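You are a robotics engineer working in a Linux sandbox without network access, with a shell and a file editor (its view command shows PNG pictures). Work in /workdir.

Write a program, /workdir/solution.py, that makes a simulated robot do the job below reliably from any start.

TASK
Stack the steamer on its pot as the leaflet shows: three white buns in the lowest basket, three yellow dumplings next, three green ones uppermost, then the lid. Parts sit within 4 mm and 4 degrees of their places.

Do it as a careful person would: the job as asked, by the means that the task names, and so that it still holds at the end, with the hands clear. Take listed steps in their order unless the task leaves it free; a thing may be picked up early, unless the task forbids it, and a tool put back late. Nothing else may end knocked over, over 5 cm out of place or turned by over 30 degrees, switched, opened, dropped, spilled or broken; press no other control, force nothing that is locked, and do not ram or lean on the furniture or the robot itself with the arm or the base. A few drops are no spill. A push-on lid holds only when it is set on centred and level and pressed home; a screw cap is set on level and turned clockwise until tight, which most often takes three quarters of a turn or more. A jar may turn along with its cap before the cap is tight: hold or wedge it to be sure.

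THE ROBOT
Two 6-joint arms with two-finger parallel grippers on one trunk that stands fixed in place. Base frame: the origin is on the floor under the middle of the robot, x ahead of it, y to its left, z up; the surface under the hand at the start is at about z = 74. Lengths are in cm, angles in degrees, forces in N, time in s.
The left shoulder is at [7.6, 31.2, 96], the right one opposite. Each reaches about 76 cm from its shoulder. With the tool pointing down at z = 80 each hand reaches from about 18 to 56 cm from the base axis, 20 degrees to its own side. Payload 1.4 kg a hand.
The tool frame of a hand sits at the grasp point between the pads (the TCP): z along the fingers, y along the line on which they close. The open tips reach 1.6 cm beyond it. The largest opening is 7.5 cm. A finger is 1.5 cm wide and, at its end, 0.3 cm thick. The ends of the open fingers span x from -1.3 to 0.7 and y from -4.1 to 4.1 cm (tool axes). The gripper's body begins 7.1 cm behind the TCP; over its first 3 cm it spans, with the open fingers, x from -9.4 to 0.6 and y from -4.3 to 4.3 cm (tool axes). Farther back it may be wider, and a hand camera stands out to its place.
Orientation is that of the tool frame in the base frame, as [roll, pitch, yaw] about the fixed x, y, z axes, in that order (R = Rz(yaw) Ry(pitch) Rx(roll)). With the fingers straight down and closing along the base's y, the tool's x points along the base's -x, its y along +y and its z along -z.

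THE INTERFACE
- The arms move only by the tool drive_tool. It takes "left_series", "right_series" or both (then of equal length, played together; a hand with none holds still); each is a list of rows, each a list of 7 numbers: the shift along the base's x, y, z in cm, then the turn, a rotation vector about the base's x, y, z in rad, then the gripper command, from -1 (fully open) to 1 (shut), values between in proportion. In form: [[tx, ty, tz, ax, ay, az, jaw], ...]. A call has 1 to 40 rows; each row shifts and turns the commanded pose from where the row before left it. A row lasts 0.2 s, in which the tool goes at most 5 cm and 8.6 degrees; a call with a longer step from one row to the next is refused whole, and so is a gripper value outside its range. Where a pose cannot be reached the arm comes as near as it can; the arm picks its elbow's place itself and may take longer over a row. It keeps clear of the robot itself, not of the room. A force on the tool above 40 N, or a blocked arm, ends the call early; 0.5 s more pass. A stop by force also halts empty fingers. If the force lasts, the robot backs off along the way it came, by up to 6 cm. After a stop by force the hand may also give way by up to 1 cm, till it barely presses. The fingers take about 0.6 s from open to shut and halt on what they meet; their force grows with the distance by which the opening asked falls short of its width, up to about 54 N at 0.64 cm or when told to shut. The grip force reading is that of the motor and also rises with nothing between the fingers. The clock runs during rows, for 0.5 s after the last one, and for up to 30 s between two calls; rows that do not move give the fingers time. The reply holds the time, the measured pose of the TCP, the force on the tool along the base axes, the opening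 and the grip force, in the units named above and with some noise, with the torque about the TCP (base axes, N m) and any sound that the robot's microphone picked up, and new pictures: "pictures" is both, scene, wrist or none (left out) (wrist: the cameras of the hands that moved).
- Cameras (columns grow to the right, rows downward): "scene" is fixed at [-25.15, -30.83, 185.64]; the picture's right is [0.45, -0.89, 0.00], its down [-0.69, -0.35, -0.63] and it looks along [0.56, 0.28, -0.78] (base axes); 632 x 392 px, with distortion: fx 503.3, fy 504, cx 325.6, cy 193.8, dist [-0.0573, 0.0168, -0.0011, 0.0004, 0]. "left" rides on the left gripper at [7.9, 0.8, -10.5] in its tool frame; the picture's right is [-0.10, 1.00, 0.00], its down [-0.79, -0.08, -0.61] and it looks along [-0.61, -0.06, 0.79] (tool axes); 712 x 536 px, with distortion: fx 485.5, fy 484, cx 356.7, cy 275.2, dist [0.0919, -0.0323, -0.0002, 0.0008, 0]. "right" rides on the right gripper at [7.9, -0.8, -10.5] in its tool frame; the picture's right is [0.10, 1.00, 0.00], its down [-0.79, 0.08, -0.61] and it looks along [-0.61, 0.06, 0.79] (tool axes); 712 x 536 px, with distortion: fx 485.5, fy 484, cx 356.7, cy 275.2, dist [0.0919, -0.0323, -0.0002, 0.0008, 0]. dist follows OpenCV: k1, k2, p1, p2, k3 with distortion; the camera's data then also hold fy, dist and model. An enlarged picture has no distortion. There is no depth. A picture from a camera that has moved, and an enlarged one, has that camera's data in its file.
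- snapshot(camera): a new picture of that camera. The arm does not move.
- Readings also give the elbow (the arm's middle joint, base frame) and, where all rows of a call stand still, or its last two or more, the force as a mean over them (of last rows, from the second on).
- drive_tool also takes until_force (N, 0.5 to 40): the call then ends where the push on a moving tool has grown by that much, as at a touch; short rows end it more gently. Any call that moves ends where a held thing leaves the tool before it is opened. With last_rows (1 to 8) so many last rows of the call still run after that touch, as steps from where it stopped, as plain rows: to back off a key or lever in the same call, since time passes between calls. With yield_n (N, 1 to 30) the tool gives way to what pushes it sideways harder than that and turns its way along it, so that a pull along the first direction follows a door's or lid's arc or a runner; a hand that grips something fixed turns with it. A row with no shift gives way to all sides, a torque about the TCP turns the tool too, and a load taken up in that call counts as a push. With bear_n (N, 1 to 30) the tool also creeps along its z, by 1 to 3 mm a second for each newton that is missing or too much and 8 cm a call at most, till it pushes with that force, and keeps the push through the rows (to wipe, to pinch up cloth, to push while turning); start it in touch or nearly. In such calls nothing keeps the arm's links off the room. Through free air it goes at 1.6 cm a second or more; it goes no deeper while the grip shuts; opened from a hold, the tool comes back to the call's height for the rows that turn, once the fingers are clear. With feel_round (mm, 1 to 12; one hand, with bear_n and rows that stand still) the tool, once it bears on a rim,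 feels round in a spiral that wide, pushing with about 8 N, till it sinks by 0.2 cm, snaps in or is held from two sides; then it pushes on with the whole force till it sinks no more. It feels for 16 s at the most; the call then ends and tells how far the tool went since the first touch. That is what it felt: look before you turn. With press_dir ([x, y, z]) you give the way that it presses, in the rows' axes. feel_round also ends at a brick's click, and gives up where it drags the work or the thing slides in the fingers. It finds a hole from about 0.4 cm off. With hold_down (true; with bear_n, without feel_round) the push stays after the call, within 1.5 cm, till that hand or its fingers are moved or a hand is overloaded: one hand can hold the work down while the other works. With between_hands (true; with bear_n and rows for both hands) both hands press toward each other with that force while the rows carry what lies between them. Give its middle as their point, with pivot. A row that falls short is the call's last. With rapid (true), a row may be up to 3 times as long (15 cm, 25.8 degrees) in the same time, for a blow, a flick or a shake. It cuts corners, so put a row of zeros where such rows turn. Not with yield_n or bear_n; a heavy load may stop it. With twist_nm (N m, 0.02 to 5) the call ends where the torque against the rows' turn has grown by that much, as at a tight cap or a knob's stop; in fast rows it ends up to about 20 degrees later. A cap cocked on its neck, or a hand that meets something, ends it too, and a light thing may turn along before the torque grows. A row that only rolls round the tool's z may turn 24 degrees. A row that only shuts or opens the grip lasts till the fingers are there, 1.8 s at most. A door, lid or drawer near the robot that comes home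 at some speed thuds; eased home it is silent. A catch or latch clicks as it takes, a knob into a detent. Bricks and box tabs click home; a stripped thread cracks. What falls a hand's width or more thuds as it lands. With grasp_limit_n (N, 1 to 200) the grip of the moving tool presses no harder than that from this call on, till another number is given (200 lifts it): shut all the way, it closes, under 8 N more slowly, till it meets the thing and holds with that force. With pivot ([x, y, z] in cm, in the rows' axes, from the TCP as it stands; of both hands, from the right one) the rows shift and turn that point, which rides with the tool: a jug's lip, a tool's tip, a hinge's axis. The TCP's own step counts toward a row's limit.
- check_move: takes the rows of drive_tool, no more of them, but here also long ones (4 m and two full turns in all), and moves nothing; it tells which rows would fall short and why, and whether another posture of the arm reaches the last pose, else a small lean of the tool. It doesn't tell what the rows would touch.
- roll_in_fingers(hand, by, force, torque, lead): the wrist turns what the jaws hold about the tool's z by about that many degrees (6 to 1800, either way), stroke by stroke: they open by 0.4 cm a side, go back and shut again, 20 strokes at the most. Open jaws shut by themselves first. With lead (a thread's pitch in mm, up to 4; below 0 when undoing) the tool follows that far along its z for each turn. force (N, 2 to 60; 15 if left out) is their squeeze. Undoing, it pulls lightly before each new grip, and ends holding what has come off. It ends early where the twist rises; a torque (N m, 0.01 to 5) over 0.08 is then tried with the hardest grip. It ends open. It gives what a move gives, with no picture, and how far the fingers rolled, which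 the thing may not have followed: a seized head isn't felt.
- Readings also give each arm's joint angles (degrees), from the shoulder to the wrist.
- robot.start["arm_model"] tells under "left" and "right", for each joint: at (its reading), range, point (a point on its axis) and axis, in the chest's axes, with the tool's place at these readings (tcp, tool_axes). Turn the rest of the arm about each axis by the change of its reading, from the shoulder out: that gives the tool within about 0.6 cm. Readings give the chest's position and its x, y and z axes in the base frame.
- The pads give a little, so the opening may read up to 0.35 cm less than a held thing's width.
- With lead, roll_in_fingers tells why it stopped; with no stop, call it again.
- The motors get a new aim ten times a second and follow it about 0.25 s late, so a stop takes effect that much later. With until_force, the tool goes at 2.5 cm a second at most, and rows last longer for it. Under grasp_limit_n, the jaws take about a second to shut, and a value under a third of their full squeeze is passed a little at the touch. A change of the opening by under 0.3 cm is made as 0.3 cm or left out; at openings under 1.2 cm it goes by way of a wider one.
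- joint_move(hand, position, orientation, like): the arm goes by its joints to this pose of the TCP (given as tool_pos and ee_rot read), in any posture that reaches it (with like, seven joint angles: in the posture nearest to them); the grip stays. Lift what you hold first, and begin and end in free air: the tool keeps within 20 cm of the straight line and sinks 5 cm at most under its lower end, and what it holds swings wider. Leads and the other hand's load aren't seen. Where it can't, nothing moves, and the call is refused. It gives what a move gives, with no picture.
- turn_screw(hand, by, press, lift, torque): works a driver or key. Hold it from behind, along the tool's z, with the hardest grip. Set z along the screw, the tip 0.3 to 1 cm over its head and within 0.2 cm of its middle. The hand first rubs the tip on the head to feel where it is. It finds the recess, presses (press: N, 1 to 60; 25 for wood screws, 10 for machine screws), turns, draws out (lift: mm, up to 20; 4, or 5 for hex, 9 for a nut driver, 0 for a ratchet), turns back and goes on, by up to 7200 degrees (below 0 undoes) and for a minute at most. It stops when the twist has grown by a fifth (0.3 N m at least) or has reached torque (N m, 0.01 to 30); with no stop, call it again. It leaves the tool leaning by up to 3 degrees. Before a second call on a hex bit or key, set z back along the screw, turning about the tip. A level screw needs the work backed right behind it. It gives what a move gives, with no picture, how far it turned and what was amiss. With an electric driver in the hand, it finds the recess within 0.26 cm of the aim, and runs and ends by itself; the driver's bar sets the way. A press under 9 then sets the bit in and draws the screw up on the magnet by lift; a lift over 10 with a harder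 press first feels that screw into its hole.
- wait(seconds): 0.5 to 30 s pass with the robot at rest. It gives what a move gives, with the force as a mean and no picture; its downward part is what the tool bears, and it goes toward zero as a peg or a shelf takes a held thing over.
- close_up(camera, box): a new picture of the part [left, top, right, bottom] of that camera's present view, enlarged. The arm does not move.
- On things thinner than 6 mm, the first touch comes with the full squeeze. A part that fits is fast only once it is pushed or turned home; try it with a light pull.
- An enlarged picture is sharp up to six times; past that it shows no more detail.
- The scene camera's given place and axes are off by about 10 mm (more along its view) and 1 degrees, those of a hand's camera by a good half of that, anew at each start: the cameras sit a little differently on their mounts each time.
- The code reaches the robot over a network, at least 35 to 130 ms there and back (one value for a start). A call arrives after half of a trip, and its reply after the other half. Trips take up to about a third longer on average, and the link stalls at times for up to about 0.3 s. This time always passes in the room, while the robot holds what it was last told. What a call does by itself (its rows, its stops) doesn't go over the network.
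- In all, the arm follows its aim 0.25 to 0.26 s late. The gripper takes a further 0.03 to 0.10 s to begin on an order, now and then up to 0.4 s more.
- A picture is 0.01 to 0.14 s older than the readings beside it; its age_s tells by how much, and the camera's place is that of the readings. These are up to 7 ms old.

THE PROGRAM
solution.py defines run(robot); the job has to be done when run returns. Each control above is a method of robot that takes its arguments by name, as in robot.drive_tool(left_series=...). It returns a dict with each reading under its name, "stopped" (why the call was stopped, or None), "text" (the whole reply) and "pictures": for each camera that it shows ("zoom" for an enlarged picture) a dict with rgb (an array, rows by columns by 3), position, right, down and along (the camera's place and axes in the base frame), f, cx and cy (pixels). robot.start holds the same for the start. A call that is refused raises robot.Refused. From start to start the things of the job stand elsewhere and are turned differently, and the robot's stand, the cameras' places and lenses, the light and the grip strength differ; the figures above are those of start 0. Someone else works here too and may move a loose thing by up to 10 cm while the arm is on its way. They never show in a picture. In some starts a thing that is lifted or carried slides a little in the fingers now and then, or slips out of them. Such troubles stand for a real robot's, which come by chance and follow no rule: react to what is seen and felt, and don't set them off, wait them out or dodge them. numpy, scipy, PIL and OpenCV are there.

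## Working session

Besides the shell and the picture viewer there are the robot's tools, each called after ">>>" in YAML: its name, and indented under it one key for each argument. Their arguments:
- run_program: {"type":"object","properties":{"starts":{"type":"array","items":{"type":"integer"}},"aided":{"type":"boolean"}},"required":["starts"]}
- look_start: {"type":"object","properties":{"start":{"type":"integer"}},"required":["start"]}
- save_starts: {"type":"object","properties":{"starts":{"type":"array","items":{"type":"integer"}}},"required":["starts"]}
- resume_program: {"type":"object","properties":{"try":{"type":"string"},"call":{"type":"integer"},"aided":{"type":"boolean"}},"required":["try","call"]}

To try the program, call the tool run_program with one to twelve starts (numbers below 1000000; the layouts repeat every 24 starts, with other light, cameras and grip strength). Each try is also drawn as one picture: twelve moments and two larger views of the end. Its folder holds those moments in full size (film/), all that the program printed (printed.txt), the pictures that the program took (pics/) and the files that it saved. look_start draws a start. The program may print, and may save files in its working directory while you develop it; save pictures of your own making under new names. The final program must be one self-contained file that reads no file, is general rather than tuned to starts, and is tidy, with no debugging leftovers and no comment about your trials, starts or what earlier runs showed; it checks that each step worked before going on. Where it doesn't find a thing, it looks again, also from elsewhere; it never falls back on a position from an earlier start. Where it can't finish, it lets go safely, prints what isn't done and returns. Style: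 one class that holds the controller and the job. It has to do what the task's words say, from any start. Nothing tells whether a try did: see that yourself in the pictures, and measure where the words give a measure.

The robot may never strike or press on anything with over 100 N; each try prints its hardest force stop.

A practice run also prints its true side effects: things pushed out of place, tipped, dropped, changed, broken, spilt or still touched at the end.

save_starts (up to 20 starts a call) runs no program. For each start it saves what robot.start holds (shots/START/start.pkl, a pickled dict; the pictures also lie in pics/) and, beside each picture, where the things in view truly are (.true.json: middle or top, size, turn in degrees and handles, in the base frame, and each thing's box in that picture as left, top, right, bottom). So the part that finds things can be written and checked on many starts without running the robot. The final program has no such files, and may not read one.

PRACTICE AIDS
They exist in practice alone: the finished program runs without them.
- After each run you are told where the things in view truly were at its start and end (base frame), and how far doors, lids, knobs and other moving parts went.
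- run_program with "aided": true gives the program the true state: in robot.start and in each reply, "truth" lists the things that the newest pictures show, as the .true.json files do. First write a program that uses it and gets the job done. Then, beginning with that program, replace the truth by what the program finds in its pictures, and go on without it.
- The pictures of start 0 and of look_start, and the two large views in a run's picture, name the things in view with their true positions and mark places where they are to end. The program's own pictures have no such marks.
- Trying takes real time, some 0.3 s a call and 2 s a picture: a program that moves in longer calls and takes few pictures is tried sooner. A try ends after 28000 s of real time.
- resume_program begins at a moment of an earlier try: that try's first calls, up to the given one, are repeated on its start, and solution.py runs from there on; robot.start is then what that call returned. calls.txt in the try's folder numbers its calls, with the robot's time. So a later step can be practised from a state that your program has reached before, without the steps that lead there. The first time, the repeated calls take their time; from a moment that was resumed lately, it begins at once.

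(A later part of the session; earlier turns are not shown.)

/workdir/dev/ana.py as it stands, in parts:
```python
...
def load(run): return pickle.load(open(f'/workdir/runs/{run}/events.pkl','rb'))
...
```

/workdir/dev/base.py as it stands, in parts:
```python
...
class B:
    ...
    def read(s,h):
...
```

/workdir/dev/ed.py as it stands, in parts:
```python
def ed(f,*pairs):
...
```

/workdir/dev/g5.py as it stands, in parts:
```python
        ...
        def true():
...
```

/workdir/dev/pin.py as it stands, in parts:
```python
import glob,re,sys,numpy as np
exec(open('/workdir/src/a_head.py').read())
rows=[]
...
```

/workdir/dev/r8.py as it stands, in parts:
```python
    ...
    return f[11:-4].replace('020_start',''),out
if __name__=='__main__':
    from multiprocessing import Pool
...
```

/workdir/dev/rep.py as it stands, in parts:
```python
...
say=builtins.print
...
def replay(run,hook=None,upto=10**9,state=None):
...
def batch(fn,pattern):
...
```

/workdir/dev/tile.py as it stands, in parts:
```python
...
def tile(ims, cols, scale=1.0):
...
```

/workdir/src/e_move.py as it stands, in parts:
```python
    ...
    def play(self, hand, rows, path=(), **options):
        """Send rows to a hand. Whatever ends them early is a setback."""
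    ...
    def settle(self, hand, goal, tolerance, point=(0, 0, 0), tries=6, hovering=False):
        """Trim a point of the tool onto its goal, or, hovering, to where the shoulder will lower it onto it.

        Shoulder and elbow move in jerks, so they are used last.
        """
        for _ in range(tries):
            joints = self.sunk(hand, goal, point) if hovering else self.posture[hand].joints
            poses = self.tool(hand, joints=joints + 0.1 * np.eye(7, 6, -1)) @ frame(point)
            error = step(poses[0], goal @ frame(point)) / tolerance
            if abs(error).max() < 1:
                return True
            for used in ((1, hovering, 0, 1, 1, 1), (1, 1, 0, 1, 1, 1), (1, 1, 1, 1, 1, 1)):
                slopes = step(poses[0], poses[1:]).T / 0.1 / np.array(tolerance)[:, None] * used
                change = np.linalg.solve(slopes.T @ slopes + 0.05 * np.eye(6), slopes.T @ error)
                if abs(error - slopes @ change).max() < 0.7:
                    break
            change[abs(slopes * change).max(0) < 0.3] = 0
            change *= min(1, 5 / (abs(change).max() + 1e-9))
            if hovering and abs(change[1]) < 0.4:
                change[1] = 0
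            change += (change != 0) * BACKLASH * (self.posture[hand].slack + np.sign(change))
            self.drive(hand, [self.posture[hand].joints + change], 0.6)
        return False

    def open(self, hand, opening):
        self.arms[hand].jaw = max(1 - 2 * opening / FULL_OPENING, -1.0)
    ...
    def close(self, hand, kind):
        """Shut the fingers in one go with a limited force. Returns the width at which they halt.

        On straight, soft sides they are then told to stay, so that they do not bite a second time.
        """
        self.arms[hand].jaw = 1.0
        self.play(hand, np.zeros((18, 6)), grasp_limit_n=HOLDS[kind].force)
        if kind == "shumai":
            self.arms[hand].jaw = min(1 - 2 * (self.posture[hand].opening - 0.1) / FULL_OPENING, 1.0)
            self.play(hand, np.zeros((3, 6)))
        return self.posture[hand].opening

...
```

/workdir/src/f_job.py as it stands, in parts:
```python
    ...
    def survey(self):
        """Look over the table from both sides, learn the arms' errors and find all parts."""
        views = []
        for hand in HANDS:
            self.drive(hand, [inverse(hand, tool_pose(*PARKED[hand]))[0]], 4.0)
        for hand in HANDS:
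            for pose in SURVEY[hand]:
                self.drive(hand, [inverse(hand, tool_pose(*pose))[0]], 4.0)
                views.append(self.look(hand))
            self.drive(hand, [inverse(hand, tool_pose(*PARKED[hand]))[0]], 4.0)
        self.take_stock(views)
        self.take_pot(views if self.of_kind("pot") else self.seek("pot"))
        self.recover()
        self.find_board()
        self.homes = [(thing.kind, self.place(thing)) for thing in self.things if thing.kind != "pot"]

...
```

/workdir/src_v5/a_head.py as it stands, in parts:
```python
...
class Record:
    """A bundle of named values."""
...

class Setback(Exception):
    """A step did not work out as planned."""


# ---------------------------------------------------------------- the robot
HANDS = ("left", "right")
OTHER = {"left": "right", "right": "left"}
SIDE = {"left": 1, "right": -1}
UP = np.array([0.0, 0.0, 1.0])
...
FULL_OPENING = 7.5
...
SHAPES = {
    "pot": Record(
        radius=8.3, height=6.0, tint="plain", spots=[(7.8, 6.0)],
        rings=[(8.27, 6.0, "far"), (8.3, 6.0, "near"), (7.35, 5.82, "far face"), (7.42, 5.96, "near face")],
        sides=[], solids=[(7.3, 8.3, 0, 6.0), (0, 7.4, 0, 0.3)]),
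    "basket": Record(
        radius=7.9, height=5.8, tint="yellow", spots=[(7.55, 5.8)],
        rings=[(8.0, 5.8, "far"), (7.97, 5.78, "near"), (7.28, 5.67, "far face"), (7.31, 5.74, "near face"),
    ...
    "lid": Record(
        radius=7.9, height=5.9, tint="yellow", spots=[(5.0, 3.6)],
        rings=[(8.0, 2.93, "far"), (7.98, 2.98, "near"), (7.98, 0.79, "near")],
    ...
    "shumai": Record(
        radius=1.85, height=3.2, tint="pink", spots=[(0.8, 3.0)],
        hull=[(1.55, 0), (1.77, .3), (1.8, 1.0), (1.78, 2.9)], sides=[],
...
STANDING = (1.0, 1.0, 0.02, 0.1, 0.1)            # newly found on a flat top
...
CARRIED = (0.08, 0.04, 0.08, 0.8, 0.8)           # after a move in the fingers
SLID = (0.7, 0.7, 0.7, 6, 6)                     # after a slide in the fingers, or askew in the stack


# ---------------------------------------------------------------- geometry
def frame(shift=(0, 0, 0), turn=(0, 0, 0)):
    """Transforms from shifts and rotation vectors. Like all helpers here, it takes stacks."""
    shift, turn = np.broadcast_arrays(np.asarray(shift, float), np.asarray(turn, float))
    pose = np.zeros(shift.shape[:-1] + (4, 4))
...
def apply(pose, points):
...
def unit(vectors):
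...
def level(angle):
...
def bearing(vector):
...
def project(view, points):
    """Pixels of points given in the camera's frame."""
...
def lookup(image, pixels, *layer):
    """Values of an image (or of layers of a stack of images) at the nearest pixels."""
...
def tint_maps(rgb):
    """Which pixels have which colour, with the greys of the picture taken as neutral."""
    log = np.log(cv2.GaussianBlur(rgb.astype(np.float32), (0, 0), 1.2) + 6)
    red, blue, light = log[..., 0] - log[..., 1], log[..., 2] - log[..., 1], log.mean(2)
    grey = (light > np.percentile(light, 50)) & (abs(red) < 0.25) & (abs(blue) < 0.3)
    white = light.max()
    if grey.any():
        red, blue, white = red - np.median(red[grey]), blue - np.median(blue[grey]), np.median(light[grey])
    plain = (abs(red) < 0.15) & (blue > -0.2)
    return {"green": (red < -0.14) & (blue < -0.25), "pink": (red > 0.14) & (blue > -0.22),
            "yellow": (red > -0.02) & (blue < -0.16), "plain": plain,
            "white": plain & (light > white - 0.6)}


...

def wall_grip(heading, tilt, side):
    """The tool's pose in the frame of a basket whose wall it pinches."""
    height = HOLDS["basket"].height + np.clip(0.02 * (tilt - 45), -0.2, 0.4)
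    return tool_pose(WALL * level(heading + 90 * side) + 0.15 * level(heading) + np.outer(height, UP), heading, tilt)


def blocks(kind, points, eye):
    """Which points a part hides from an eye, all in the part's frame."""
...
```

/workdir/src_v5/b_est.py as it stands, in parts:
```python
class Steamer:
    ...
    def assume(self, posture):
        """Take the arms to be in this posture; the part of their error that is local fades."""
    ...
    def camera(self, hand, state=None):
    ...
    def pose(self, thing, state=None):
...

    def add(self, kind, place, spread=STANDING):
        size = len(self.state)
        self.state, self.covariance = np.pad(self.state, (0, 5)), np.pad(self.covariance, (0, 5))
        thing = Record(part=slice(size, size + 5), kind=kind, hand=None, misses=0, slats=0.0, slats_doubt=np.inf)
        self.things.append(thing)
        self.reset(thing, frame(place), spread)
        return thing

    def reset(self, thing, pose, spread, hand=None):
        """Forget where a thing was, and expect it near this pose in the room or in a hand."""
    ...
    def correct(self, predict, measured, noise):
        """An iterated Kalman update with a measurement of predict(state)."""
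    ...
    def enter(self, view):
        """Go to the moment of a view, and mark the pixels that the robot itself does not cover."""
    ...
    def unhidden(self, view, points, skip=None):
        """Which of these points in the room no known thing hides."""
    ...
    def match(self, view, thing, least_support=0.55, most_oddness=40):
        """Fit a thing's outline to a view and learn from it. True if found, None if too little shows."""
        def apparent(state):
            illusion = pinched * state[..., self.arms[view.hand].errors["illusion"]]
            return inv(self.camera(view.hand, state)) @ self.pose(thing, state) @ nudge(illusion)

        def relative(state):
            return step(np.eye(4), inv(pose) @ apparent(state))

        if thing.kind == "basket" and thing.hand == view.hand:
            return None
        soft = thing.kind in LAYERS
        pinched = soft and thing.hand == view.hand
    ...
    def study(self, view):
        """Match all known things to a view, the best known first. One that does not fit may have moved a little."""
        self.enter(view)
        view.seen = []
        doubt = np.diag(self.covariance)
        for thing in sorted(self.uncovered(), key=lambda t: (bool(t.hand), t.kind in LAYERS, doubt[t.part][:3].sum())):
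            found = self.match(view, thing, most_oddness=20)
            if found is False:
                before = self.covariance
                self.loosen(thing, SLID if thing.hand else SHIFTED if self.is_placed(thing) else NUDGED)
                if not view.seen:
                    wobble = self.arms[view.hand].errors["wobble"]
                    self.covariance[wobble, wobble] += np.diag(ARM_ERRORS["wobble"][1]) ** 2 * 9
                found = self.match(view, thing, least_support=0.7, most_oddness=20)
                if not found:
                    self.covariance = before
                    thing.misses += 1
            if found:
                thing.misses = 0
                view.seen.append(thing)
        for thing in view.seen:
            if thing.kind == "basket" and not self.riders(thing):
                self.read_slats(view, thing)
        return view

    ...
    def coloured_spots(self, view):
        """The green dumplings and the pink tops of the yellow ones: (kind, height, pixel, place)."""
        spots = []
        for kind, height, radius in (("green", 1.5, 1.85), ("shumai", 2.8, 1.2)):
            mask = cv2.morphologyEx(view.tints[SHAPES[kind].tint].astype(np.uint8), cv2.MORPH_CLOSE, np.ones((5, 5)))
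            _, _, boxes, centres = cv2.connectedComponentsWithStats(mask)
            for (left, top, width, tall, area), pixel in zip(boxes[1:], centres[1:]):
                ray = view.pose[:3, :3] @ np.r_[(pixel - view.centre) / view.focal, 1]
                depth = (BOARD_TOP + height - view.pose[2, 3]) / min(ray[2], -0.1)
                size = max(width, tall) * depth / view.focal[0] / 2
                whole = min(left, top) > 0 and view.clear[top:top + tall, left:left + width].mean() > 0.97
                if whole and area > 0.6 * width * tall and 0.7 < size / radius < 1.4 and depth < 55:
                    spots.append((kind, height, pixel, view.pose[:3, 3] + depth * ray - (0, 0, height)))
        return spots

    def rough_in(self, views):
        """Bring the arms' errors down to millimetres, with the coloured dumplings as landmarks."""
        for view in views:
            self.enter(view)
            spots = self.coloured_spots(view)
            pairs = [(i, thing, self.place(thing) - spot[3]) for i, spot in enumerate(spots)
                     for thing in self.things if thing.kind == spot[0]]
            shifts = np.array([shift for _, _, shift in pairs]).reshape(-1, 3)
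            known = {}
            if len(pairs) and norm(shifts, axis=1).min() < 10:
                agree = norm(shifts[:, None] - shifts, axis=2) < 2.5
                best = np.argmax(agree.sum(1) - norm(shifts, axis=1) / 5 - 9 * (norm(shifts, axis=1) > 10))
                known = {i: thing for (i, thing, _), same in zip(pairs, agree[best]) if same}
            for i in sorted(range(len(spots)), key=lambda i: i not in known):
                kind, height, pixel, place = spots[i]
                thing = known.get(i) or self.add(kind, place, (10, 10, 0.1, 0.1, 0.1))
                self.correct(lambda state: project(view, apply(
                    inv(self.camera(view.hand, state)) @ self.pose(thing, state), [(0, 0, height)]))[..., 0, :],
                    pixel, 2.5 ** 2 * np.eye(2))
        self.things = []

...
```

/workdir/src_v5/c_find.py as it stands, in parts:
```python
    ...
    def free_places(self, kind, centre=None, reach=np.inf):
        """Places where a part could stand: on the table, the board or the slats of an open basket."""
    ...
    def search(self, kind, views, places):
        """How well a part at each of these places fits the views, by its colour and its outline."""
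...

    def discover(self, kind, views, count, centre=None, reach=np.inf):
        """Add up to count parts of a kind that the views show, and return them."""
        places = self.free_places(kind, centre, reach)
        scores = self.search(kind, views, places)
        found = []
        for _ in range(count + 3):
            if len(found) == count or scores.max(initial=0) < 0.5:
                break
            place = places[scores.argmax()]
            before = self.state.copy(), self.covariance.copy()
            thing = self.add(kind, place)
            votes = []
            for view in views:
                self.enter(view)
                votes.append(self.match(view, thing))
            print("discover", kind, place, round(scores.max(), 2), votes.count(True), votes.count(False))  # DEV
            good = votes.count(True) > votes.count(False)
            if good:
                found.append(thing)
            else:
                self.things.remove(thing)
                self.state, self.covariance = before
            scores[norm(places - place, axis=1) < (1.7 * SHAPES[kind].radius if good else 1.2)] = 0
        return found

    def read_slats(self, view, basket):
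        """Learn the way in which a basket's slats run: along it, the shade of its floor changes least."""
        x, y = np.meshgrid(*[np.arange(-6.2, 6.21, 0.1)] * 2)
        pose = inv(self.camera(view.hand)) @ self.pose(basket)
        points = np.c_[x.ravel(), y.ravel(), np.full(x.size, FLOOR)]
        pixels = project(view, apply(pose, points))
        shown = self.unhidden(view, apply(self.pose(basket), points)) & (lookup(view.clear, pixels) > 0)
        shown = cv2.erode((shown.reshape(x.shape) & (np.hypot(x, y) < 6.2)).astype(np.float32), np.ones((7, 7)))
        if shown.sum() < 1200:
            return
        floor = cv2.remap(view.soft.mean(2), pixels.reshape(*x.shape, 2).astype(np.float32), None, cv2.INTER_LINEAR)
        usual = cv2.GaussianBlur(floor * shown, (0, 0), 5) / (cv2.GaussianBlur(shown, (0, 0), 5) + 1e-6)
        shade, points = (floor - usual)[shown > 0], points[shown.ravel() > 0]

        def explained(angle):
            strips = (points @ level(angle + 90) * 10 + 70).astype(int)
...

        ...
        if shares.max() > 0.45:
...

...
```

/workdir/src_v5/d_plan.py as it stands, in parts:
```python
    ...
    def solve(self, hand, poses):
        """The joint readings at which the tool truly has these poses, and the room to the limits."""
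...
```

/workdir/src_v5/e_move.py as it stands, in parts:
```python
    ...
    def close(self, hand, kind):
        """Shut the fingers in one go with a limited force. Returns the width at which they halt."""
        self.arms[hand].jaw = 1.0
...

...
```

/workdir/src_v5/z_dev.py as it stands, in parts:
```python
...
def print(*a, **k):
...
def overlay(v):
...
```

```bash
cd /workdir/dev; R=../runs; python3 tile.py t.png 3 0.72 $R/033_start39/v115.jpg $R/033_start39/v119.jpg $R/033_start39/v124.jpg $R/033_start39/v540.jpg $R/033_start39/v544.jpg $R/031_start36/v460.jpg $R/031_start36/v468.jpg $R/033_start36/v405.jpg $R/031_start36/v121.jpg
```

```text
(no output)
```

View /workdir/dev/t.png

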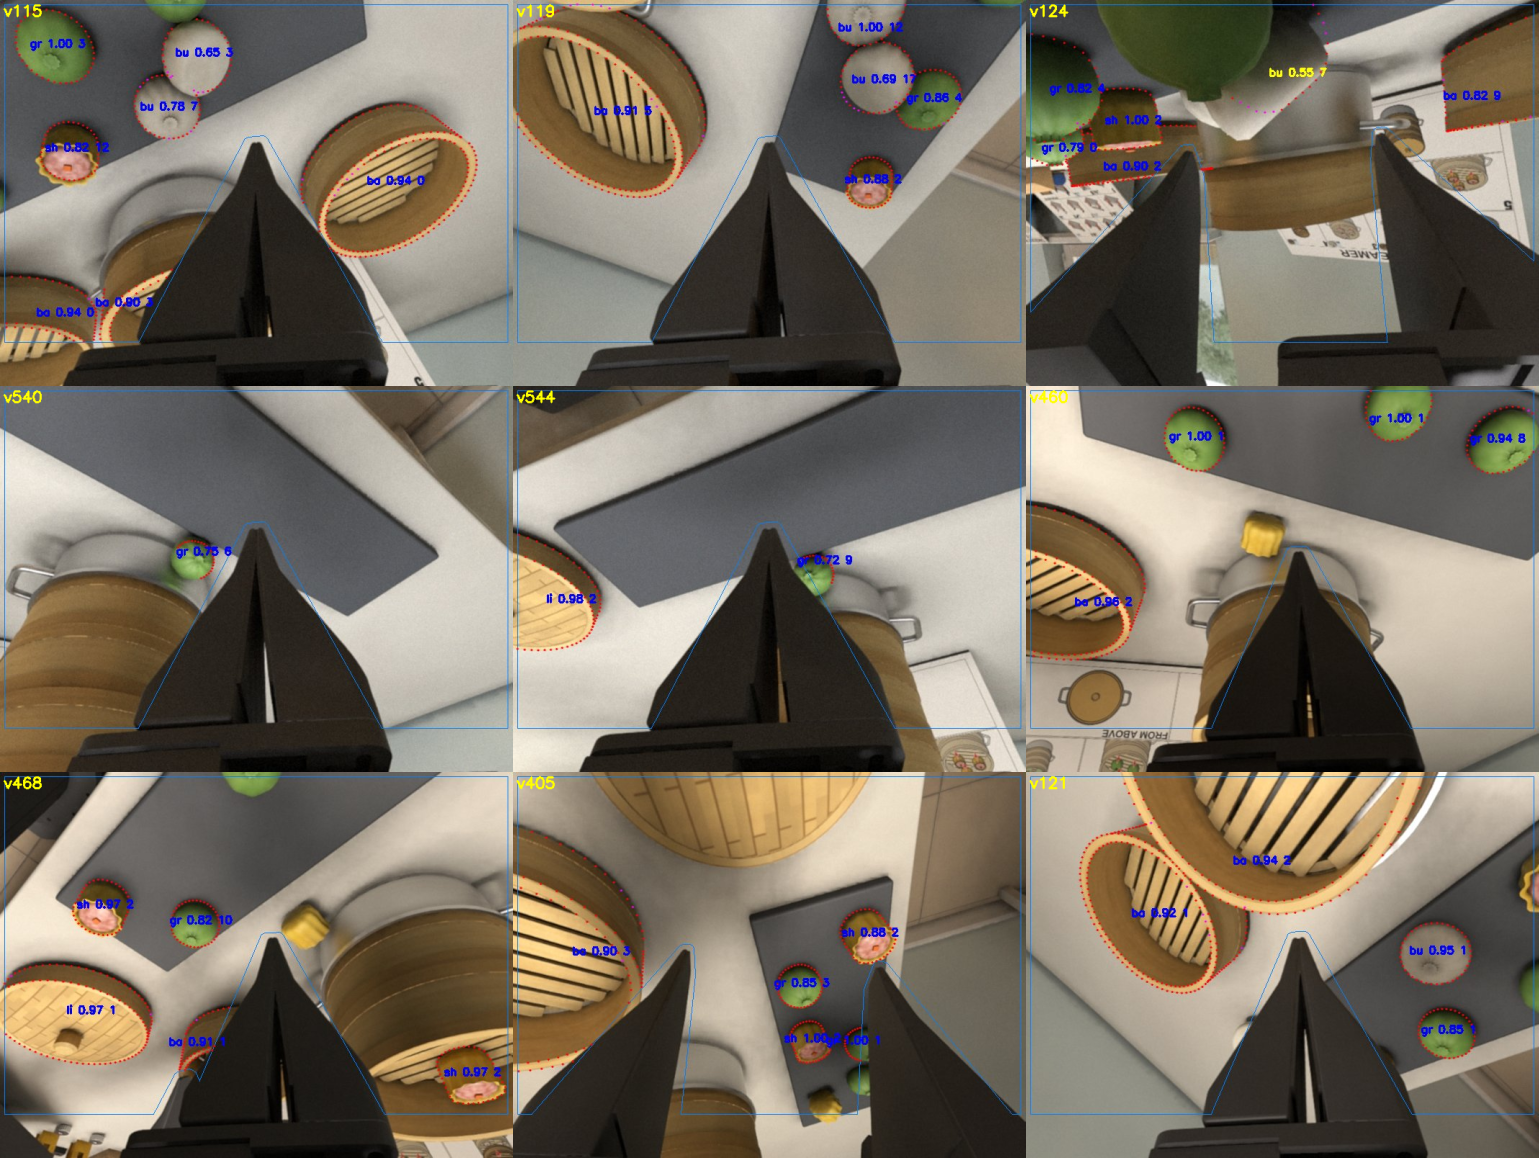

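```bash
cd /workdir/dev; grep -n -A40 "EVENT 396" ../runs/029_start22/dev.log | grep -v -E "route|viewpoint" | cut -c1-220 | head -30; python3 - <<'EOF'
from ana import *
start,EV=load('029_start22')
for e in EV:
    if e[0]=='truth' and e[1] in (393,395,396,397,400,401,404,405,408): print(e[1],[(t[0][:2],*np.round(t[1:],1).tolist()) for t in e[3] if t[0] in('basket','lid','pot')])
EOF
tail -5 ../runs/029_start22/dev.log | cut -c1-200; ls ../runs/029_start22/v{39,40,41}*
```

```text
244:EVENT 396 stopped in row 12 (right hand): the held thing left the tool; the commanded pose is now the measured one []
245-SHORT 396 stopped in row 12 (right hand): the held thing left the tool; the commanded pose is now the measured one []
246-the basket slipped out of the right hand
249-   look 401 r t727 3 | 
252-   look 405 r t733 0 | 
253-discover basket [ 47.85 -16.6   74.  ] 0.8 2 0
254-   look 401 r t733 4 | sl -0.2 sh0.87 n9670 est -0.2
255-   look 405 r t733 1 | sl -0.1 sh0.92 n10603 est -0.2
256-plan basket [ 47.9 -16.6  74. ] right 1.93 4.0 tilt 52.0 incline 0.0 lean 0.0 heads 102.0 43.0
260-   look 412 r t745 4 | ba 0.93/1 e[-0.15  0.22 -0.01] tl0/0
261-   settle 412 True 0 [-0.16 -0.03  0.45  0.42 -0.04 -0.24] -> [-0.16 -0.03  0.45  0.42 -0.04 -0.24]
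262-   look 415 r t748 2 | ba 0.93/13 e[-0.15  0.21 -0.02] tl0/0
263-   settleH 416 True 1 [ 0.58  0.02  0.   -0.41 -0.86  0.09] -> [ 0.09  0.    0.   -0.45  0.46  0.15]
264-   settle 418 True 2 [-0.31 -0.01 -0.81 -0.5   1.86  0.15] -> [-0.11 -0.05 -0.01 -0.19  1.19 -0.1 ]
265-closed basket 0.62 [ 0.21 -0.07 -0.04 -0.15  0.36 -0.16]
266-   setting merit 1.70 [   0.      0.      0.     -0.     -0.   -102.85] held [  4.22  -7.52   2.93 107.63 -86.63 -52.22]
268-   look 426 r t769 0 | 
269-   look 428 l t770 4 | ba 0.89/2 e[-0.01 -0.01  0.02] tl0/0 | sh 0.88/10 e[-0.05  0.07 -0.03] tl0/0 | sh 0.88/10 e[ 0.01 -0.03 -0.02] tl0/0 | ba* 0.94/1 e[ 0.04 -0.08  0.09] tl6/6 | sl* -0.7 sh0.81 n1280 est -0.9
270-   setting merit 1.69 [   0.      0.      0.     -0.     -0.   -105.52] held [  3.7   -7.66   3.21 108.01 -88.85 -54.01]
271-   settle 430 True 2 [-0.63  0.05 -0.73  1.06  2.71 -2.59] -> [ 0.19  0.15  0.07 -0.02  0.08 -0.97]
272-   look 433 l t777 2 | ba 0.84/1 e[-0.01 -0.01  0.02] tl0/0 | ba* 0.95/2 e[ 0.08 -0.06  0.06] tl2/1
273-   setting merit 1.67 [   0.      0.      0.     -0.     -0.   -105.52] held [  3.62  -7.69   3.16 108.22 -88.96 -53.7 ]
274-   settleH 438 True 5 [ 0.01  0.34  0.   -0.19  0.03  0.34] -> [ 0.08 -0.01  0.   -0.18  0.08 -0.05]
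275-   look 443 l t792 1 | ba* 0.96/10 e[-0.02 -0.03  0.14] tl3/3 | sl* -0.5 sh0.85 n1274 est -1.6
276-seated? [   0.25    0.3     0.52    3.21   -0.1  -105.4 ] 1.1
277-   look 446 l t795 2 | ba 0.74/1 e[-0.   -0.01  0.02] tl0/0 | ba* 0.96/17 e[-0.02  0.01  0.13] tl3/3
278-   setting merit 1.45 [   0.      0.      0.     -0.     -0.   -106.53] held [  3.73  -7.58   3.37 109.59 -89.74 -51.81]
279-   settleH 448 True 2 [ 0.04 -0.22 -0.   -1.8   1.16 -1.11] -> [-0.01  0.01 -0.   -0.78  1.22 -0.31]
280-   look 450 l t800 1 | ba* 0.91/1 e[-0.08  0.    0.02] tl2/2
281-seated? [   0.06    0.      0.3     2.09   -0.08 -106.21] 0.3
393 [('po', 63.3, 3.9, 77.0, -135.0, 0.0), ('ba', 63.3, 3.9, 82.1, -135.0, 0.0), ('ba', 63.4, 4.0, 87.1, -136.0, 0.0), ('ba', 48.8, -15.4, 77.0, -83.0, 1.0), ('li', 28.5, -6.3, 76.9, -138.0, 0.0)]
395 [('po', 63.3, 3.9, 77.0, -135.0, 0.0), ('ba', 63.3, 3.9, 82.1, -135.0, 0.0), ('ba', 63.4, 4.0, 87.1, -136.0, 0.0), ('ba', 48.8, -15.2, 80.6, -83.0, 4.0), ('li', 28.5, -6.3, 76.9, -138.0, 0.0)]
396 [('po', 63.3, 3.9, 77.0, -135.0, 0.0), ('ba', 63.3, 3.9, 82.1, -135.0, 0.0), ('ba', 63.4, 4.0, 87.1, -136.0, 0.0), ('ba', 48.0, -16.3, 76.9, -77.0, 0.0), ('li', 28.5, -6.3, 76.9, -138.0, 0.0)]
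397 [('po', 63.3, 3.9, 77.0, -135.0, 0.0), ('ba', 63.3, 3.9, 82.1, -135.0, 0.0), ('ba', 63.4, 4.0, 87.1, -136.0, 0.0), ('ba', 48.0, -16.3, 76.9, -77.0, 0.0), ('li', 28.5, -6.3, 76.9, -138.0, 0.0)]
400 [('po', 63.3, 3.9, 77.0, -135.0, 0.0), ('ba', 63.3, 3.9, 82.1, -135.0, 0.0), ('ba', 63.4, 4.0, 87.1, -136.0, 0.0), ('ba', 48.0, -16.3, 76.9, -77.0, 0.0), ('li', 28.5, -6.3, 76.9, -138.0, 0.0)]
401 [('po', 63.3, 3.9, 77.0, -135.0, 0.0), ('ba', 63.3, 3.9, 82.1, -135.0, 0.0), ('ba', 63.4, 4.0, 87.1, -136.0, 0.0), ('ba', 48.0, -16.3, 76.9, -77.0, 0.0), ('li', 28.5, -6.3, 76.9, -138.0, 0.0)]
404 [('po', 63.3, 3.9, 77.0, -135.0, 0.0), ('ba', 63.3, 3.9, 82.1, -135.0, 0.0), ('ba', 63.4, 4.0, 87.1, -136.0, 0.0), ('ba', 48.0, -16.3, 76.9, -77.0, 0.0), ('li', 28.5, -6.3, 76.9, -138.0, 0.0)]
405 [('po', 63.3, 3.9, 77.0, -135.0, 0.0), ('ba', 63.3, 3.9, 82.1, -135.0, 0.0), ('ba', 63.4, 4.0, 87.1, -136.0, 0.0), ('ba', 48.0, -16.3, 76.9, -77.0, 0.0), ('li', 28.5, -6.3, 76.9, -138.0, 0.0)]
408 [('po', 63.3, 3.9, 77.0, -135.0, 0.0), ('ba', 63.3, 3.9, 82.1, -135.0, 0.0), ('ba', 63.4, 4.0, 87.1, -136.0, 0.0), ('ba', 48.0, -16.3, 76.9, -77.0, 0.0), ('li', 28.5, -6.3, 76.9, -138.0, 0.0)]
reviewed lid [0.12 0.05 0.08 0.  ] [2]
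   route l -9 0 0 ends [ 5.6 10. ] least 5.6
   route r -9 0 0 ends [ 9.4 10.6] least 9.4
The steamer is stacked.
END 640 1136.2
../runs/029_start22/v401.jpg
../runs/029_start22/v405.jpg
../runs/029_start22/v412.jpg
../runs/029_start22/v415.jpgls: cannot access '../runs/029_start22/v39*': No such file or directory
```

```bash
cd /workdir/dev; cat > col2.py <<'EOF'
from rep import *
def logs(rgb):
    log = np.log(cv2.GaussianBlur(rgb.astype(np.float32), (0, 0), 1.2) + 6)
    red, blue, light = log[..., 0] - log[..., 1], log[..., 2] - log[..., 1], log.mean(2)
    grey = (light > np.percentile(light, 50)) & (abs(red) < 0.25) & (abs(blue) < 0.3)
    if grey.any(): red, blue = red - np.median(red[grey]), blue - np.median(blue[grey])
    return red,blue,light
def one(run):
    out={k:[] for k in('side','top','wall','slats','lid','green')}
    def hook(S,when,name,a):
        if when=='after' and name=='take_stock':
            now=S.posture
            for v in a[0]:
                S.enter(v); r,b,l=logs(v.rgb)
                for t in v.seen:
                    c=level(np.arange(0,360,20.))
                    sets={'shumai':dict(side=np.vstack([1.8*c+h*UP for h in(1,1.6,2.2)]),top=np.vstack([q*c+3.2*UP for q in (.3,.8)])),'basket':dict(wall=np.vstack([q*c+h*UP for h in(2,4) for q in(7.2,7.95)]),slats=np.vstack([q*c+1.2*UP for q in(2,4,6)])),'lid':dict(lid=np.vstack([5*c+3.8*UP,7.95*c+2*UP])),'green':dict(green=1.2*c+2.7*UP)}.get(t.kind,{})
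                    for k,p in sets.items():
                        eye=apply(inv(S.pose(t)),[v.pose[:3,3]])[0]
                        ok=~blocks(t.kind,p,eye)
                        if k=='side': ok&=(unit(p*(1,1,0))*unit(eye-p)).sum(1)>.3
                        w=apply(S.pose(t),p); ok&=S.unhidden(v,w,t)
                        px=project(v,apply(inv(v.pose),w)); ok&=lookup(v.clear,px)>0
                        out[k]+=np.c_[lookup(r,px),lookup(b,px),lookup(l,px)][ok].tolist()
            S.assume(now)
    replay(run,hook,upto=62)
    return out
if __name__=='__main__':
    R=batch(one,'033_*'); pickle.dump(R,open('col2.pkl','wb'))
    import matplotlib
EOF
time python3 col2.py 2>&1 | tail -2; python3 - <<'EOF'
import pickle,numpy as np,cv2
R=pickle.load(open('/workdir/dev/col2.pkl','rb'))
im=np.full((800,900,3),255,np.uint8)
cols=dict(wall=(0,0,200),slats=(200,0,200),lid=(120,120,120),green=(0,160,0),top=(0,200,255),side=(255,0,0))
for k,c in cols.items():
    P=np.vstack([np.reshape(r[k],(-1,3)) for r in R.values()]); print(k,len(P),np.percentile(P,[5,50,95],axis=0).round(2).T.tolist())
    for r,b,l in P[::max(1,len(P)//2500)]: cv2.circle(im,(int(400+r*700),int(100-b*400)),1,c,-1)
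for r in np.arange(-.5,.7,.1): cv2.line(im,(int(400+r*700),0),(int(400+r*700),800),(200,200,200)); cv2.putText(im,'%.1f'%r,(int(400+r*700),12),0,.4,0)
for b in np.arange(-1.6,.3,.2): cv2.line(im,(0,int(100-b*400)),(900,int(100-b*400)),(200,200,200)); cv2.putText(im,'%.1f'%b,(0,int(100-b*400)),0,.4,0)
cv2.imwrite('/workdir/dev/t.png',im)
EOF
```

```text
    import matplotlib
ModuleNotFoundError: No module named 'matplotlib'
wall 4960 [[0.08, 0.21, 0.28], [-0.56, -0.41, -0.13], [4.06, 4.44, 4.99]]
slats 4989 [[0.11, 0.15, 0.22], [-0.47, -0.33, -0.27], [3.96, 4.86, 5.24]]
lid 599 [[0.11, 0.15, 0.22], [-0.44, -0.36, -0.22], [4.09, 4.89, 5.27]]
green 3871 [[-0.28, -0.24, -0.16], [-0.61, -0.53, -0.29], [4.42, 4.76, 5.02]]
top 7478 [[0.21, 0.32, 0.51], [-0.35, -0.08, -0.01], [4.61, 4.99, 5.27]]
side 3144 [[0.13, 0.18, 0.24], [-0.98, -0.83, -0.59], [3.67, 4.11, 4.48]]
real	1m55.485s
user	3m39.463s
sys	0m3.441s
```

View /workdir/dev/t.png

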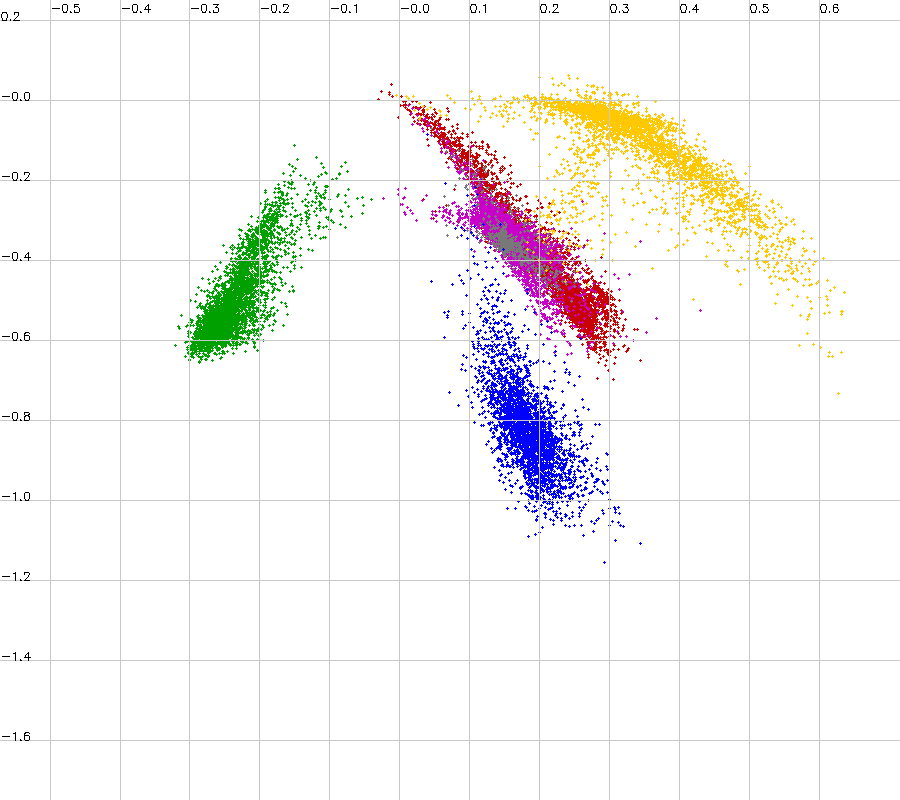

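```bash
cd /workdir/dev; ls ../shots | tr '\n' ' '; python3 tile.py t.png 3 0.8 $(for s in 1 3 6 10 14 22; do ls ../shots/$s/pics/000_scene.png; done); python3 - <<'EOF'
import json,glob,numpy as np,collections
P=collections.defaultdict(list)
for s in range(24):
    for f in glob.glob(f'/workdir/shots/{s}/pics/000_scene.true.json'):
        for t in json.load(open(f))['things']: P[t['name']].append(t['centre'][:2])
for k,v in P.items(): print(k,len(v),np.min(v,0),np.max(v,0))
import cv2
im=np.full((900,900,3),255,np.uint8)
for k,v in P.items():
    r={'steamer pot':8.3,'steamer basket':7.9,'steamer lid':7.9}.get(k,2)
    c={'steamer pot':(0,0,0),'steamer basket':(0,120,200),'steamer lid':(200,0,200),'pork bun':(150,150,150),'shumai dumpling':(0,0,255)}.get(k,(0,180,0))
    for x,y in v: cv2.circle(im,(int(500-y*8),int(880-x*8)),int(r*8),c,1)
for x in range(0,101,10): cv2.putText(im,str(x),(0,880-x*8),0,.4,0)
for y in range(-40,61,10): cv2.putText(im,str(y),(500-y*8,895),0,.4,0)
cv2.imwrite('/workdir/dev/t2.png',cv2.resize(im,None,fx=.7,fy=.7,interpolation=cv2.INTER_AREA))
EOF
```

```text
0 1 10 11 12 13 14 15 16 17 18 19 2 20 21 22 23 3 4 5 6 7 8 9 steamer pot 24 [63.3  3.9] [63.3  3.9]
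steamer basket 72 [ 46.4 -16.3] [81.3 41.6]
pork bun 72 [40.6 11.8] [62.7 25.3]
shumai dumpling 72 [34.9  6. ] [61.1 32.5]
cabbage dumpling 72 [42.2  4.6] [55.4 26.6]
steamer lid 24 [26.2 -9.8] [31.  -3.2]
dumpling board 22 [48.5 15.4] [51.8 18.3]
knurled nut 6 [ 15.7 -44. ] [ 15.7 -44. ]
```

View /workdir/dev/t.png

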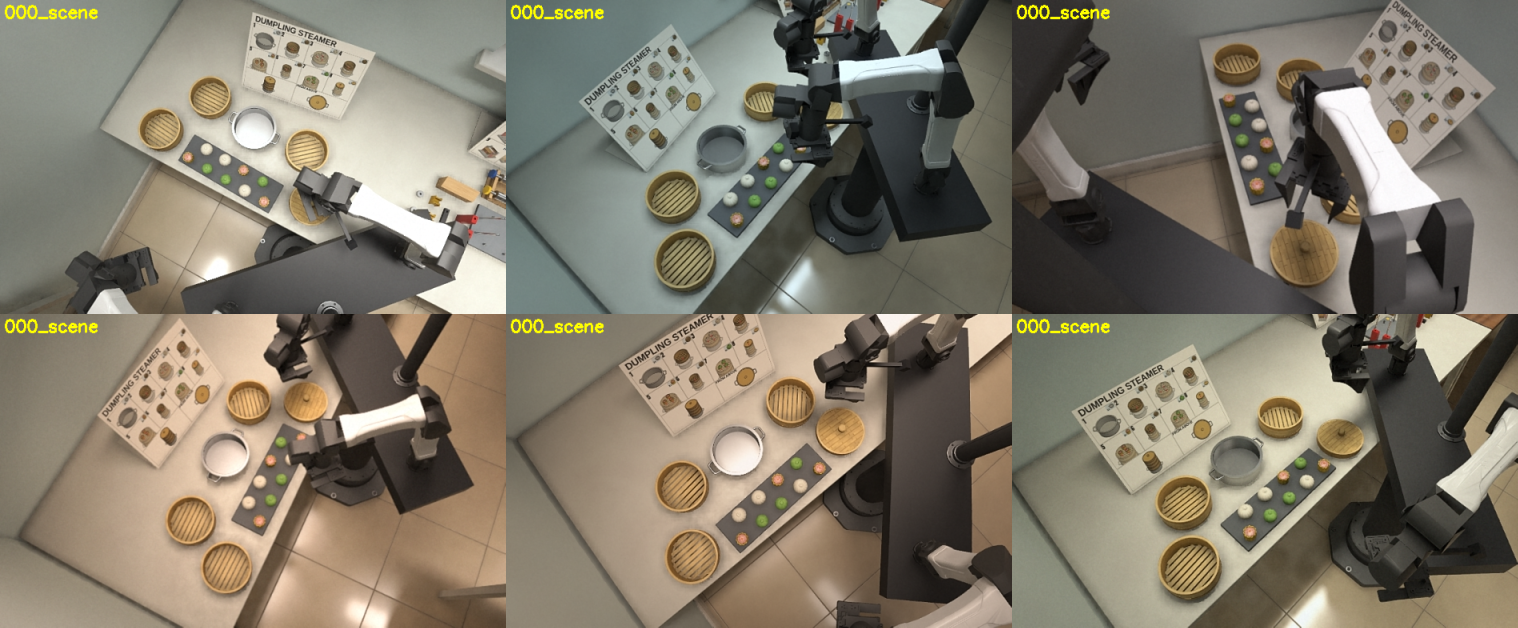

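View /workdir/dev/t2.png

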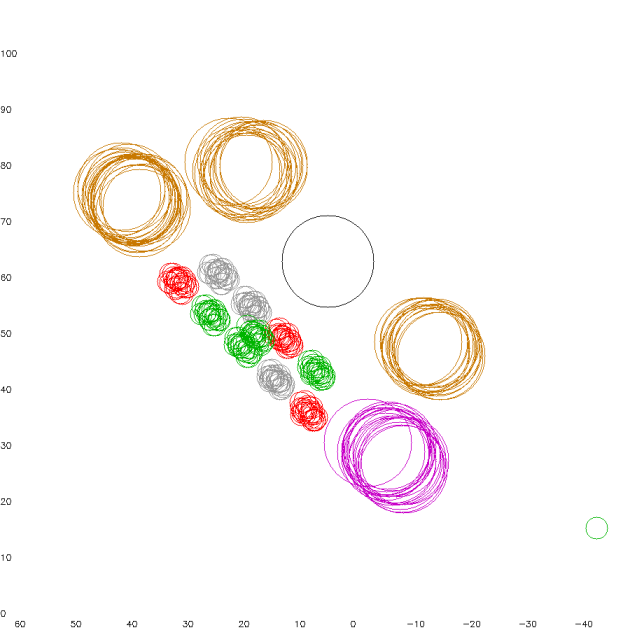

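```bash
cd /workdir; rm -rf src_v6; cp -r src src_v6; cd dev; cat ed.py; cat > p1.py <<'EOF'
from ed import ed
ed('a_head.py',
'''class Setback(Exception):
    """A step did not work out as planned."""
''','''class Setback(Exception):
    """A step did not work out as planned."""


class Impasse(Exception):
    """The job cannot be finished."""
''',
'''radius=1.85, height=3.2, tint="pink", spots''','''radius=1.85, height=3.2, tint="golden", spots''',
'''radius=7.9, height=5.8, tint="yellow"''','''radius=7.9, height=5.8, tint="bamboo"''',
'''radius=7.9, height=5.9, tint="yellow"''','''radius=7.9, height=5.9, tint="bamboo"''',
'''    plain = (abs(red) < 0.15) & (blue > -0.2)
    return {"green": (red < -0.14) & (blue < -0.25), "pink": (red > 0.14) & (blue > -0.22),
            "yellow": (red > -0.02) & (blue < -0.16), "plain": plain,
            "white": plain & (light > white - 0.6)}
''','''    plain, pink = (abs(red) < 0.15) & (blue > -0.2), (red > 0.14) & (blue > -0.22)
    return {"plain": plain, "white": plain & (light > white - 0.6), "green": (red < -0.14) & (blue < -0.25),
            "pink": pink, "golden": pink | (red > 0.03) & (blue < -0.25 - 1.6 * red),
            "bamboo": (red > -0.02) & (blue < -0.16)}
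''',
'''SLID = (0.7, 0.7, 0.7, 6, 6)                     # after a slide in the fingers, or askew in the stack
''','''SLID = (0.7, 0.7, 0.7, 6, 6)                     # after a slide in the fingers, or askew in the stack
TUMBLED = (0.6, 0.6, 0.6, 12, 12)                # newly found, and not upright

# How a dumpling that fell may lie: its tilt, and the bearing of the axis that it has turned about.
LIES = [(tilt, angle) for tilt in (45, 90, 145) for angle in range(0, 360, 45)] + [(180, 0)]
STRAY_TILTS = np.arange(-48, 61, 6.0)            # tilts of the tool with which it is taken and set upright
''',
'''def wall_grip(''','''def middle(kind):
    return 0.47 * SHAPES[kind].height * UP


def wall_grip(''')
ed('b_est.py',
'''        """Fit a thing's outline to a view and learn from it. True if found, None if too little shows."""''',
'''        """Fit a thing's outline to a view and learn from it.

        Returns the share of the outline that lies on edges: 0 if the thing is not there, None if too little shows.
        """''',
'''            return False
        self.correct(relative, change - more + np.linalg.solve(certainty, pull), inv(certainty) + error)
        return True''','''            return 0
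        self.correct(relative, change - more + np.linalg.solve(certainty, pull), inv(certainty) + error)
        return support''',
'''            if found is False:''','''            if found == 0:''',
'''        for kind, height, radius in (("green", 1.5, 1.85), ("shumai", 2.8, 1.2)):
            mask = cv2.morphologyEx(view.tints[SHAPES[kind].tint].astype(np.uint8), cv2.MORPH_CLOSE, np.ones((5, 5)))''',
'''        for kind, tint, height, radius in (("green", "green", 1.5, 1.85), ("shumai", "pink", 2.8, 1.2)):
            mask = cv2.morphologyEx(view.tints[tint].astype(np.uint8), cv2.MORPH_CLOSE, np.ones((5, 5)))''',
'''    def add(self, kind, place, spread=STANDING):''','''    def centre(self, thing):
        return apply(self.pose(thing), [middle(thing.kind)])[0]

    def add(self, kind, pose, spread):''',
'''        self.reset(thing, frame(place), spread)
        return thing''','''        self.reset(thing, pose, spread)
        return thing''',
'''self.add(kind, place, (10, 10, 0.1, 0.1, 0.1))''','''self.add(kind, frame(place), (10, 10, 0.1, 0.1, 0.1))''')
s=open('/workdir/src/c_find.py').read()
old=s[s.index('    def discover('):s.index('    def read_slats(')]
ed('c_find.py',old,'''    def suppose(self, kind, views, pose, spread):
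        """Try out a part near a pose: how well the views bear it out, and what the estimate would then be."""
        before = self.state, self.covariance, self.posture
        thing, supports, ends = self.add(kind, pose, spread), [], []
        for view in views:
            self.enter(view)
            supports.append(self.match(view, thing))
            if kind == "shumai" and supports[-1]:
                ends.append(self.right_end_up(view, thing))
        supports = np.array([support for support in supports if support is not None])
        guess = Record(thing=thing, estimate=(self.state, self.covariance, self.posture),
                       likely=np.sign(supports).sum() > len(supports) / 2,
                       merit=(supports.sum() + 0.3 * sum(ends)) / (len(supports) + 0.5))
        self.things.remove(thing)
        guess.pose, guess.supports, guess.ends = self.pose(thing), supports, ends  # DEV
        self.state, self.covariance, self.posture = before
        return guess

    def right_end_up(self, view, shumai):
        """How clearly (-1 to 1) the end that a shumai shows is its pink top, or is not, as it should."""
        pose = inv(self.camera(view.hand)) @ self.pose(shumai)
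        facing = -unit(pose[:3, 3]) @ pose[:3, 2]
        end = 0.7 * level(np.arange(0, 360, 45.0)) + (facing > 0) * SHAPES["shumai"].height * UP
        return facing * (2 * lookup(view.tints["pink"], project(view, apply(pose, end))).mean() - 1)

    def discover(self, kind, views, count, centre=None, reach=np.inf, lies=()):
        """Add up to count parts of a kind that the views show, upright or in one of these lies, and return them."""
        places = self.free_places(kind, centre, reach)
        scores = self.search(kind, views, places)
        found = []
        for _ in range(count + 3):
            if len(found) == count or scores.max(initial=0) < 0.45:
                break
            place = places[scores.argmax()]
            guesses = [self.suppose(kind, views, frame(place), STANDING)]
            guesses[0].merit += 0.03
            for tilt, angle in lies:
                pose = frame(place + 1.2 * middle(kind), tilt * level(angle)) @ frame(-middle(kind))
                guesses.append(self.suppose(kind, views, pose, TUMBLED))
            best = max(guesses, key=lambda guess: guess.merit)
            self.guesses = guesses  # DEV
            print("discover", kind, place, round(scores.max(), 2), *["| %.2f %.0f/%.0f" % (g.merit, np.degrees(np.arccos(min(g.pose[2, 2], 1))), bearing(g.pose[:3, 2])) for g in guesses[:1] + sorted(guesses[1:], key=lambda g: -g.merit)[:5]], best.supports)  # DEV
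            if best.likely:
                self.state, self.covariance, self.posture = best.estimate
                self.things.append(best.thing)
                found.append(best.thing)
            scores[norm(places - place, axis=1) < (1.7 * SHAPES[kind].radius if best.likely else 1.2)] = 0
        return found

''')
ed('e_move.py',
'''        """Shut the fingers in one go with a limited force. Returns the width at which they halt.

        On straight, soft sides they are then told to stay, so that they do not bite a second time.
        """''','''        """Shut the fingers in one go with a limited force. Returns the width at which they halt."""''',
'''        if kind == "shumai":
            self.arms[hand].jaw = min(1 - 2 * (self.posture[hand].opening - 0.1) / FULL_OPENING, 1.0)
            self.play(hand, np.zeros((3, 6)))
''','')
EOF
python3 p1.py; cat > t20.py <<'EOF'
from rep import *
import time
CASES=[('033_start39',119,'bun',(115,119),(57.2,22.6)),('033_start39',544,'green',(540,544),(57.6,11.9)),('031_start36',468,'shumai',(460,464,468),(53.5,6.3)),('033_start36',429,'shumai',None,(59.8,23.5))]
def one(case):
    run,n,kind,ns,xy=case
    V={}
    class Stop(Exception): pass
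    def hook(S,when,name,a):
        if name=='study' and when=='after': V[a[0].n]=a[0]; hook.S=S
        if name=='discover' and when=='before' and S.n>=n: raise Stop
    try: replay(run,hook,upto=n)
    except Stop: pass
    S=hook.S; S.T=None
    pickle.dump((S,[V[k] for k in (ns or sorted(V)[-11:])],kind,xy),open(f'case_{run[:3]}_{run[9:]}_{n}.pkl','wb'))
if __name__=='__main__':
    from multiprocessing import Pool
    with Pool(2) as P: P.map(one,CASES,1)
EOF
time python3 t20.py; ls -la case_*
```

```text
def ed(f,*pairs):
    p='/workdir/src/'+f; s=open(p).read()
    for a,b in zip(pairs[::2],pairs[1::2]):
        assert s.count(a)==1,(s.count(a),a)
        s=s.replace(a,b)
    open(p,'w').write(s)
Still running in the background as job /tmp/bash_jobs.1000/f0e39a8ed60b (pid 11096).
```

```bash
cd /workdir/dev; ls -la case_*; top -bn1 | head -12
```

```text
-rw-r--r-- 1 agent agent 44245290 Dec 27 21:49 case_031_36_468.pkl
-rw-r--r-- 1 agent agent 29580284 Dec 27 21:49 case_033_39_119.pkl
-rw-r--r-- 1 agent agent 29598507 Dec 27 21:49 case_033_39_544.pkl
top - 22:05:36 up 12:04,  0 users,  load average: 0.00, 0.27, 0.71
Tasks: 85 total, 1 running, 84 sleep, 0 d-sleep, 0 stopped, 0 zombie
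%Cpu(s):  0.0 us,  2.4 sy,  0.0 ni, 97.6 id,  0.0 wa,  0.0 hi,  0.0 si,  0.0 st 
MiB Mem :   3984.7 total,   2121.1 free,   1961.0 used,     53.3 buff/cache     
MiB Swap:      0.0 total,      0.0 free,      0.0 used.   2023.8 avail Mem 

  PID USER      PR  NI    VIRT    RES    SHR S  %CPU  %MEM     TIME+ COMMAND
    1 root      10 -10   70068  15148   9916 S   0.0   0.4   3:36.88 process_a+
    2 root      20   0       0      0      0 S   0.0   0.0   0:00.01 kthreadd
    3 root      20   0       0      0      0 S   0.0   0.0   0:00.00 pool_work+
    4 root       0 -20       0      0      0 I   0.0   0.0   0:00.00 kworker/R+
    5 root       0 -20       0      0      0 I   0.0   0.0   0:00.00 kworker/R+
```

```bash
cd /workdir/dev; kill -- -$(cat /tmp/bash_jobs.1000/f0e39a8ed60b/pid); cat > t21.py <<'EOF'
from rep import *
import time
def print(*a,**k): say(*a,**k)
ims=[]
for f in sorted(glob.glob('case_*.pkl')):
    S,views,kind,xy=pickle.load(open(f,'rb'))
    t0=time.time()
    for v in views: v.log=[]
    found=S.discover(kind,views,1,np.array(xy),8,LIES)
    say(f,xy,'%.1fs'%(time.time()-t0),[S.centre(t) for t in found])
    for v in views[:3]:
        v.log=[]; S.enter(v)
        for t in found: S.match(v,t)
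        im=overlay(v); 
        c=project(v,apply(inv(v.pose),[(*xy,76.5)]))[0].astype(int)
        for t in found:
            a=project(v,apply(inv(S.camera(v.hand))@S.pose(t),[(0,0,0),(0,0,3.4)])).astype(int); cv2.arrowedLine(im,tuple(a[0].tolist()),tuple(a[1].tolist()),(0,255,255),1)
        im=cv2.copyMakeBorder(im,80,80,80,80,0); ims.append(cv2.resize(im[c[1]:c[1]+160,c[0]:c[0]+160],None,fx=2,fy=2))
from tile import tile
cv2.imwrite('t.png',tile(ims,4))
EOF
timeout 500 python3 t21.py
```

```text
case_031_36_468.pkl (53.5, 6.3) 0.0s []
case_033_39_119.pkl (57.2, 22.6) 2.8s [array([57.32, 22.72, 77.09])]
case_033_39_544.pkl (57.6, 11.9) 1.7s [array([58.03, 11.54, 76.12])]
```

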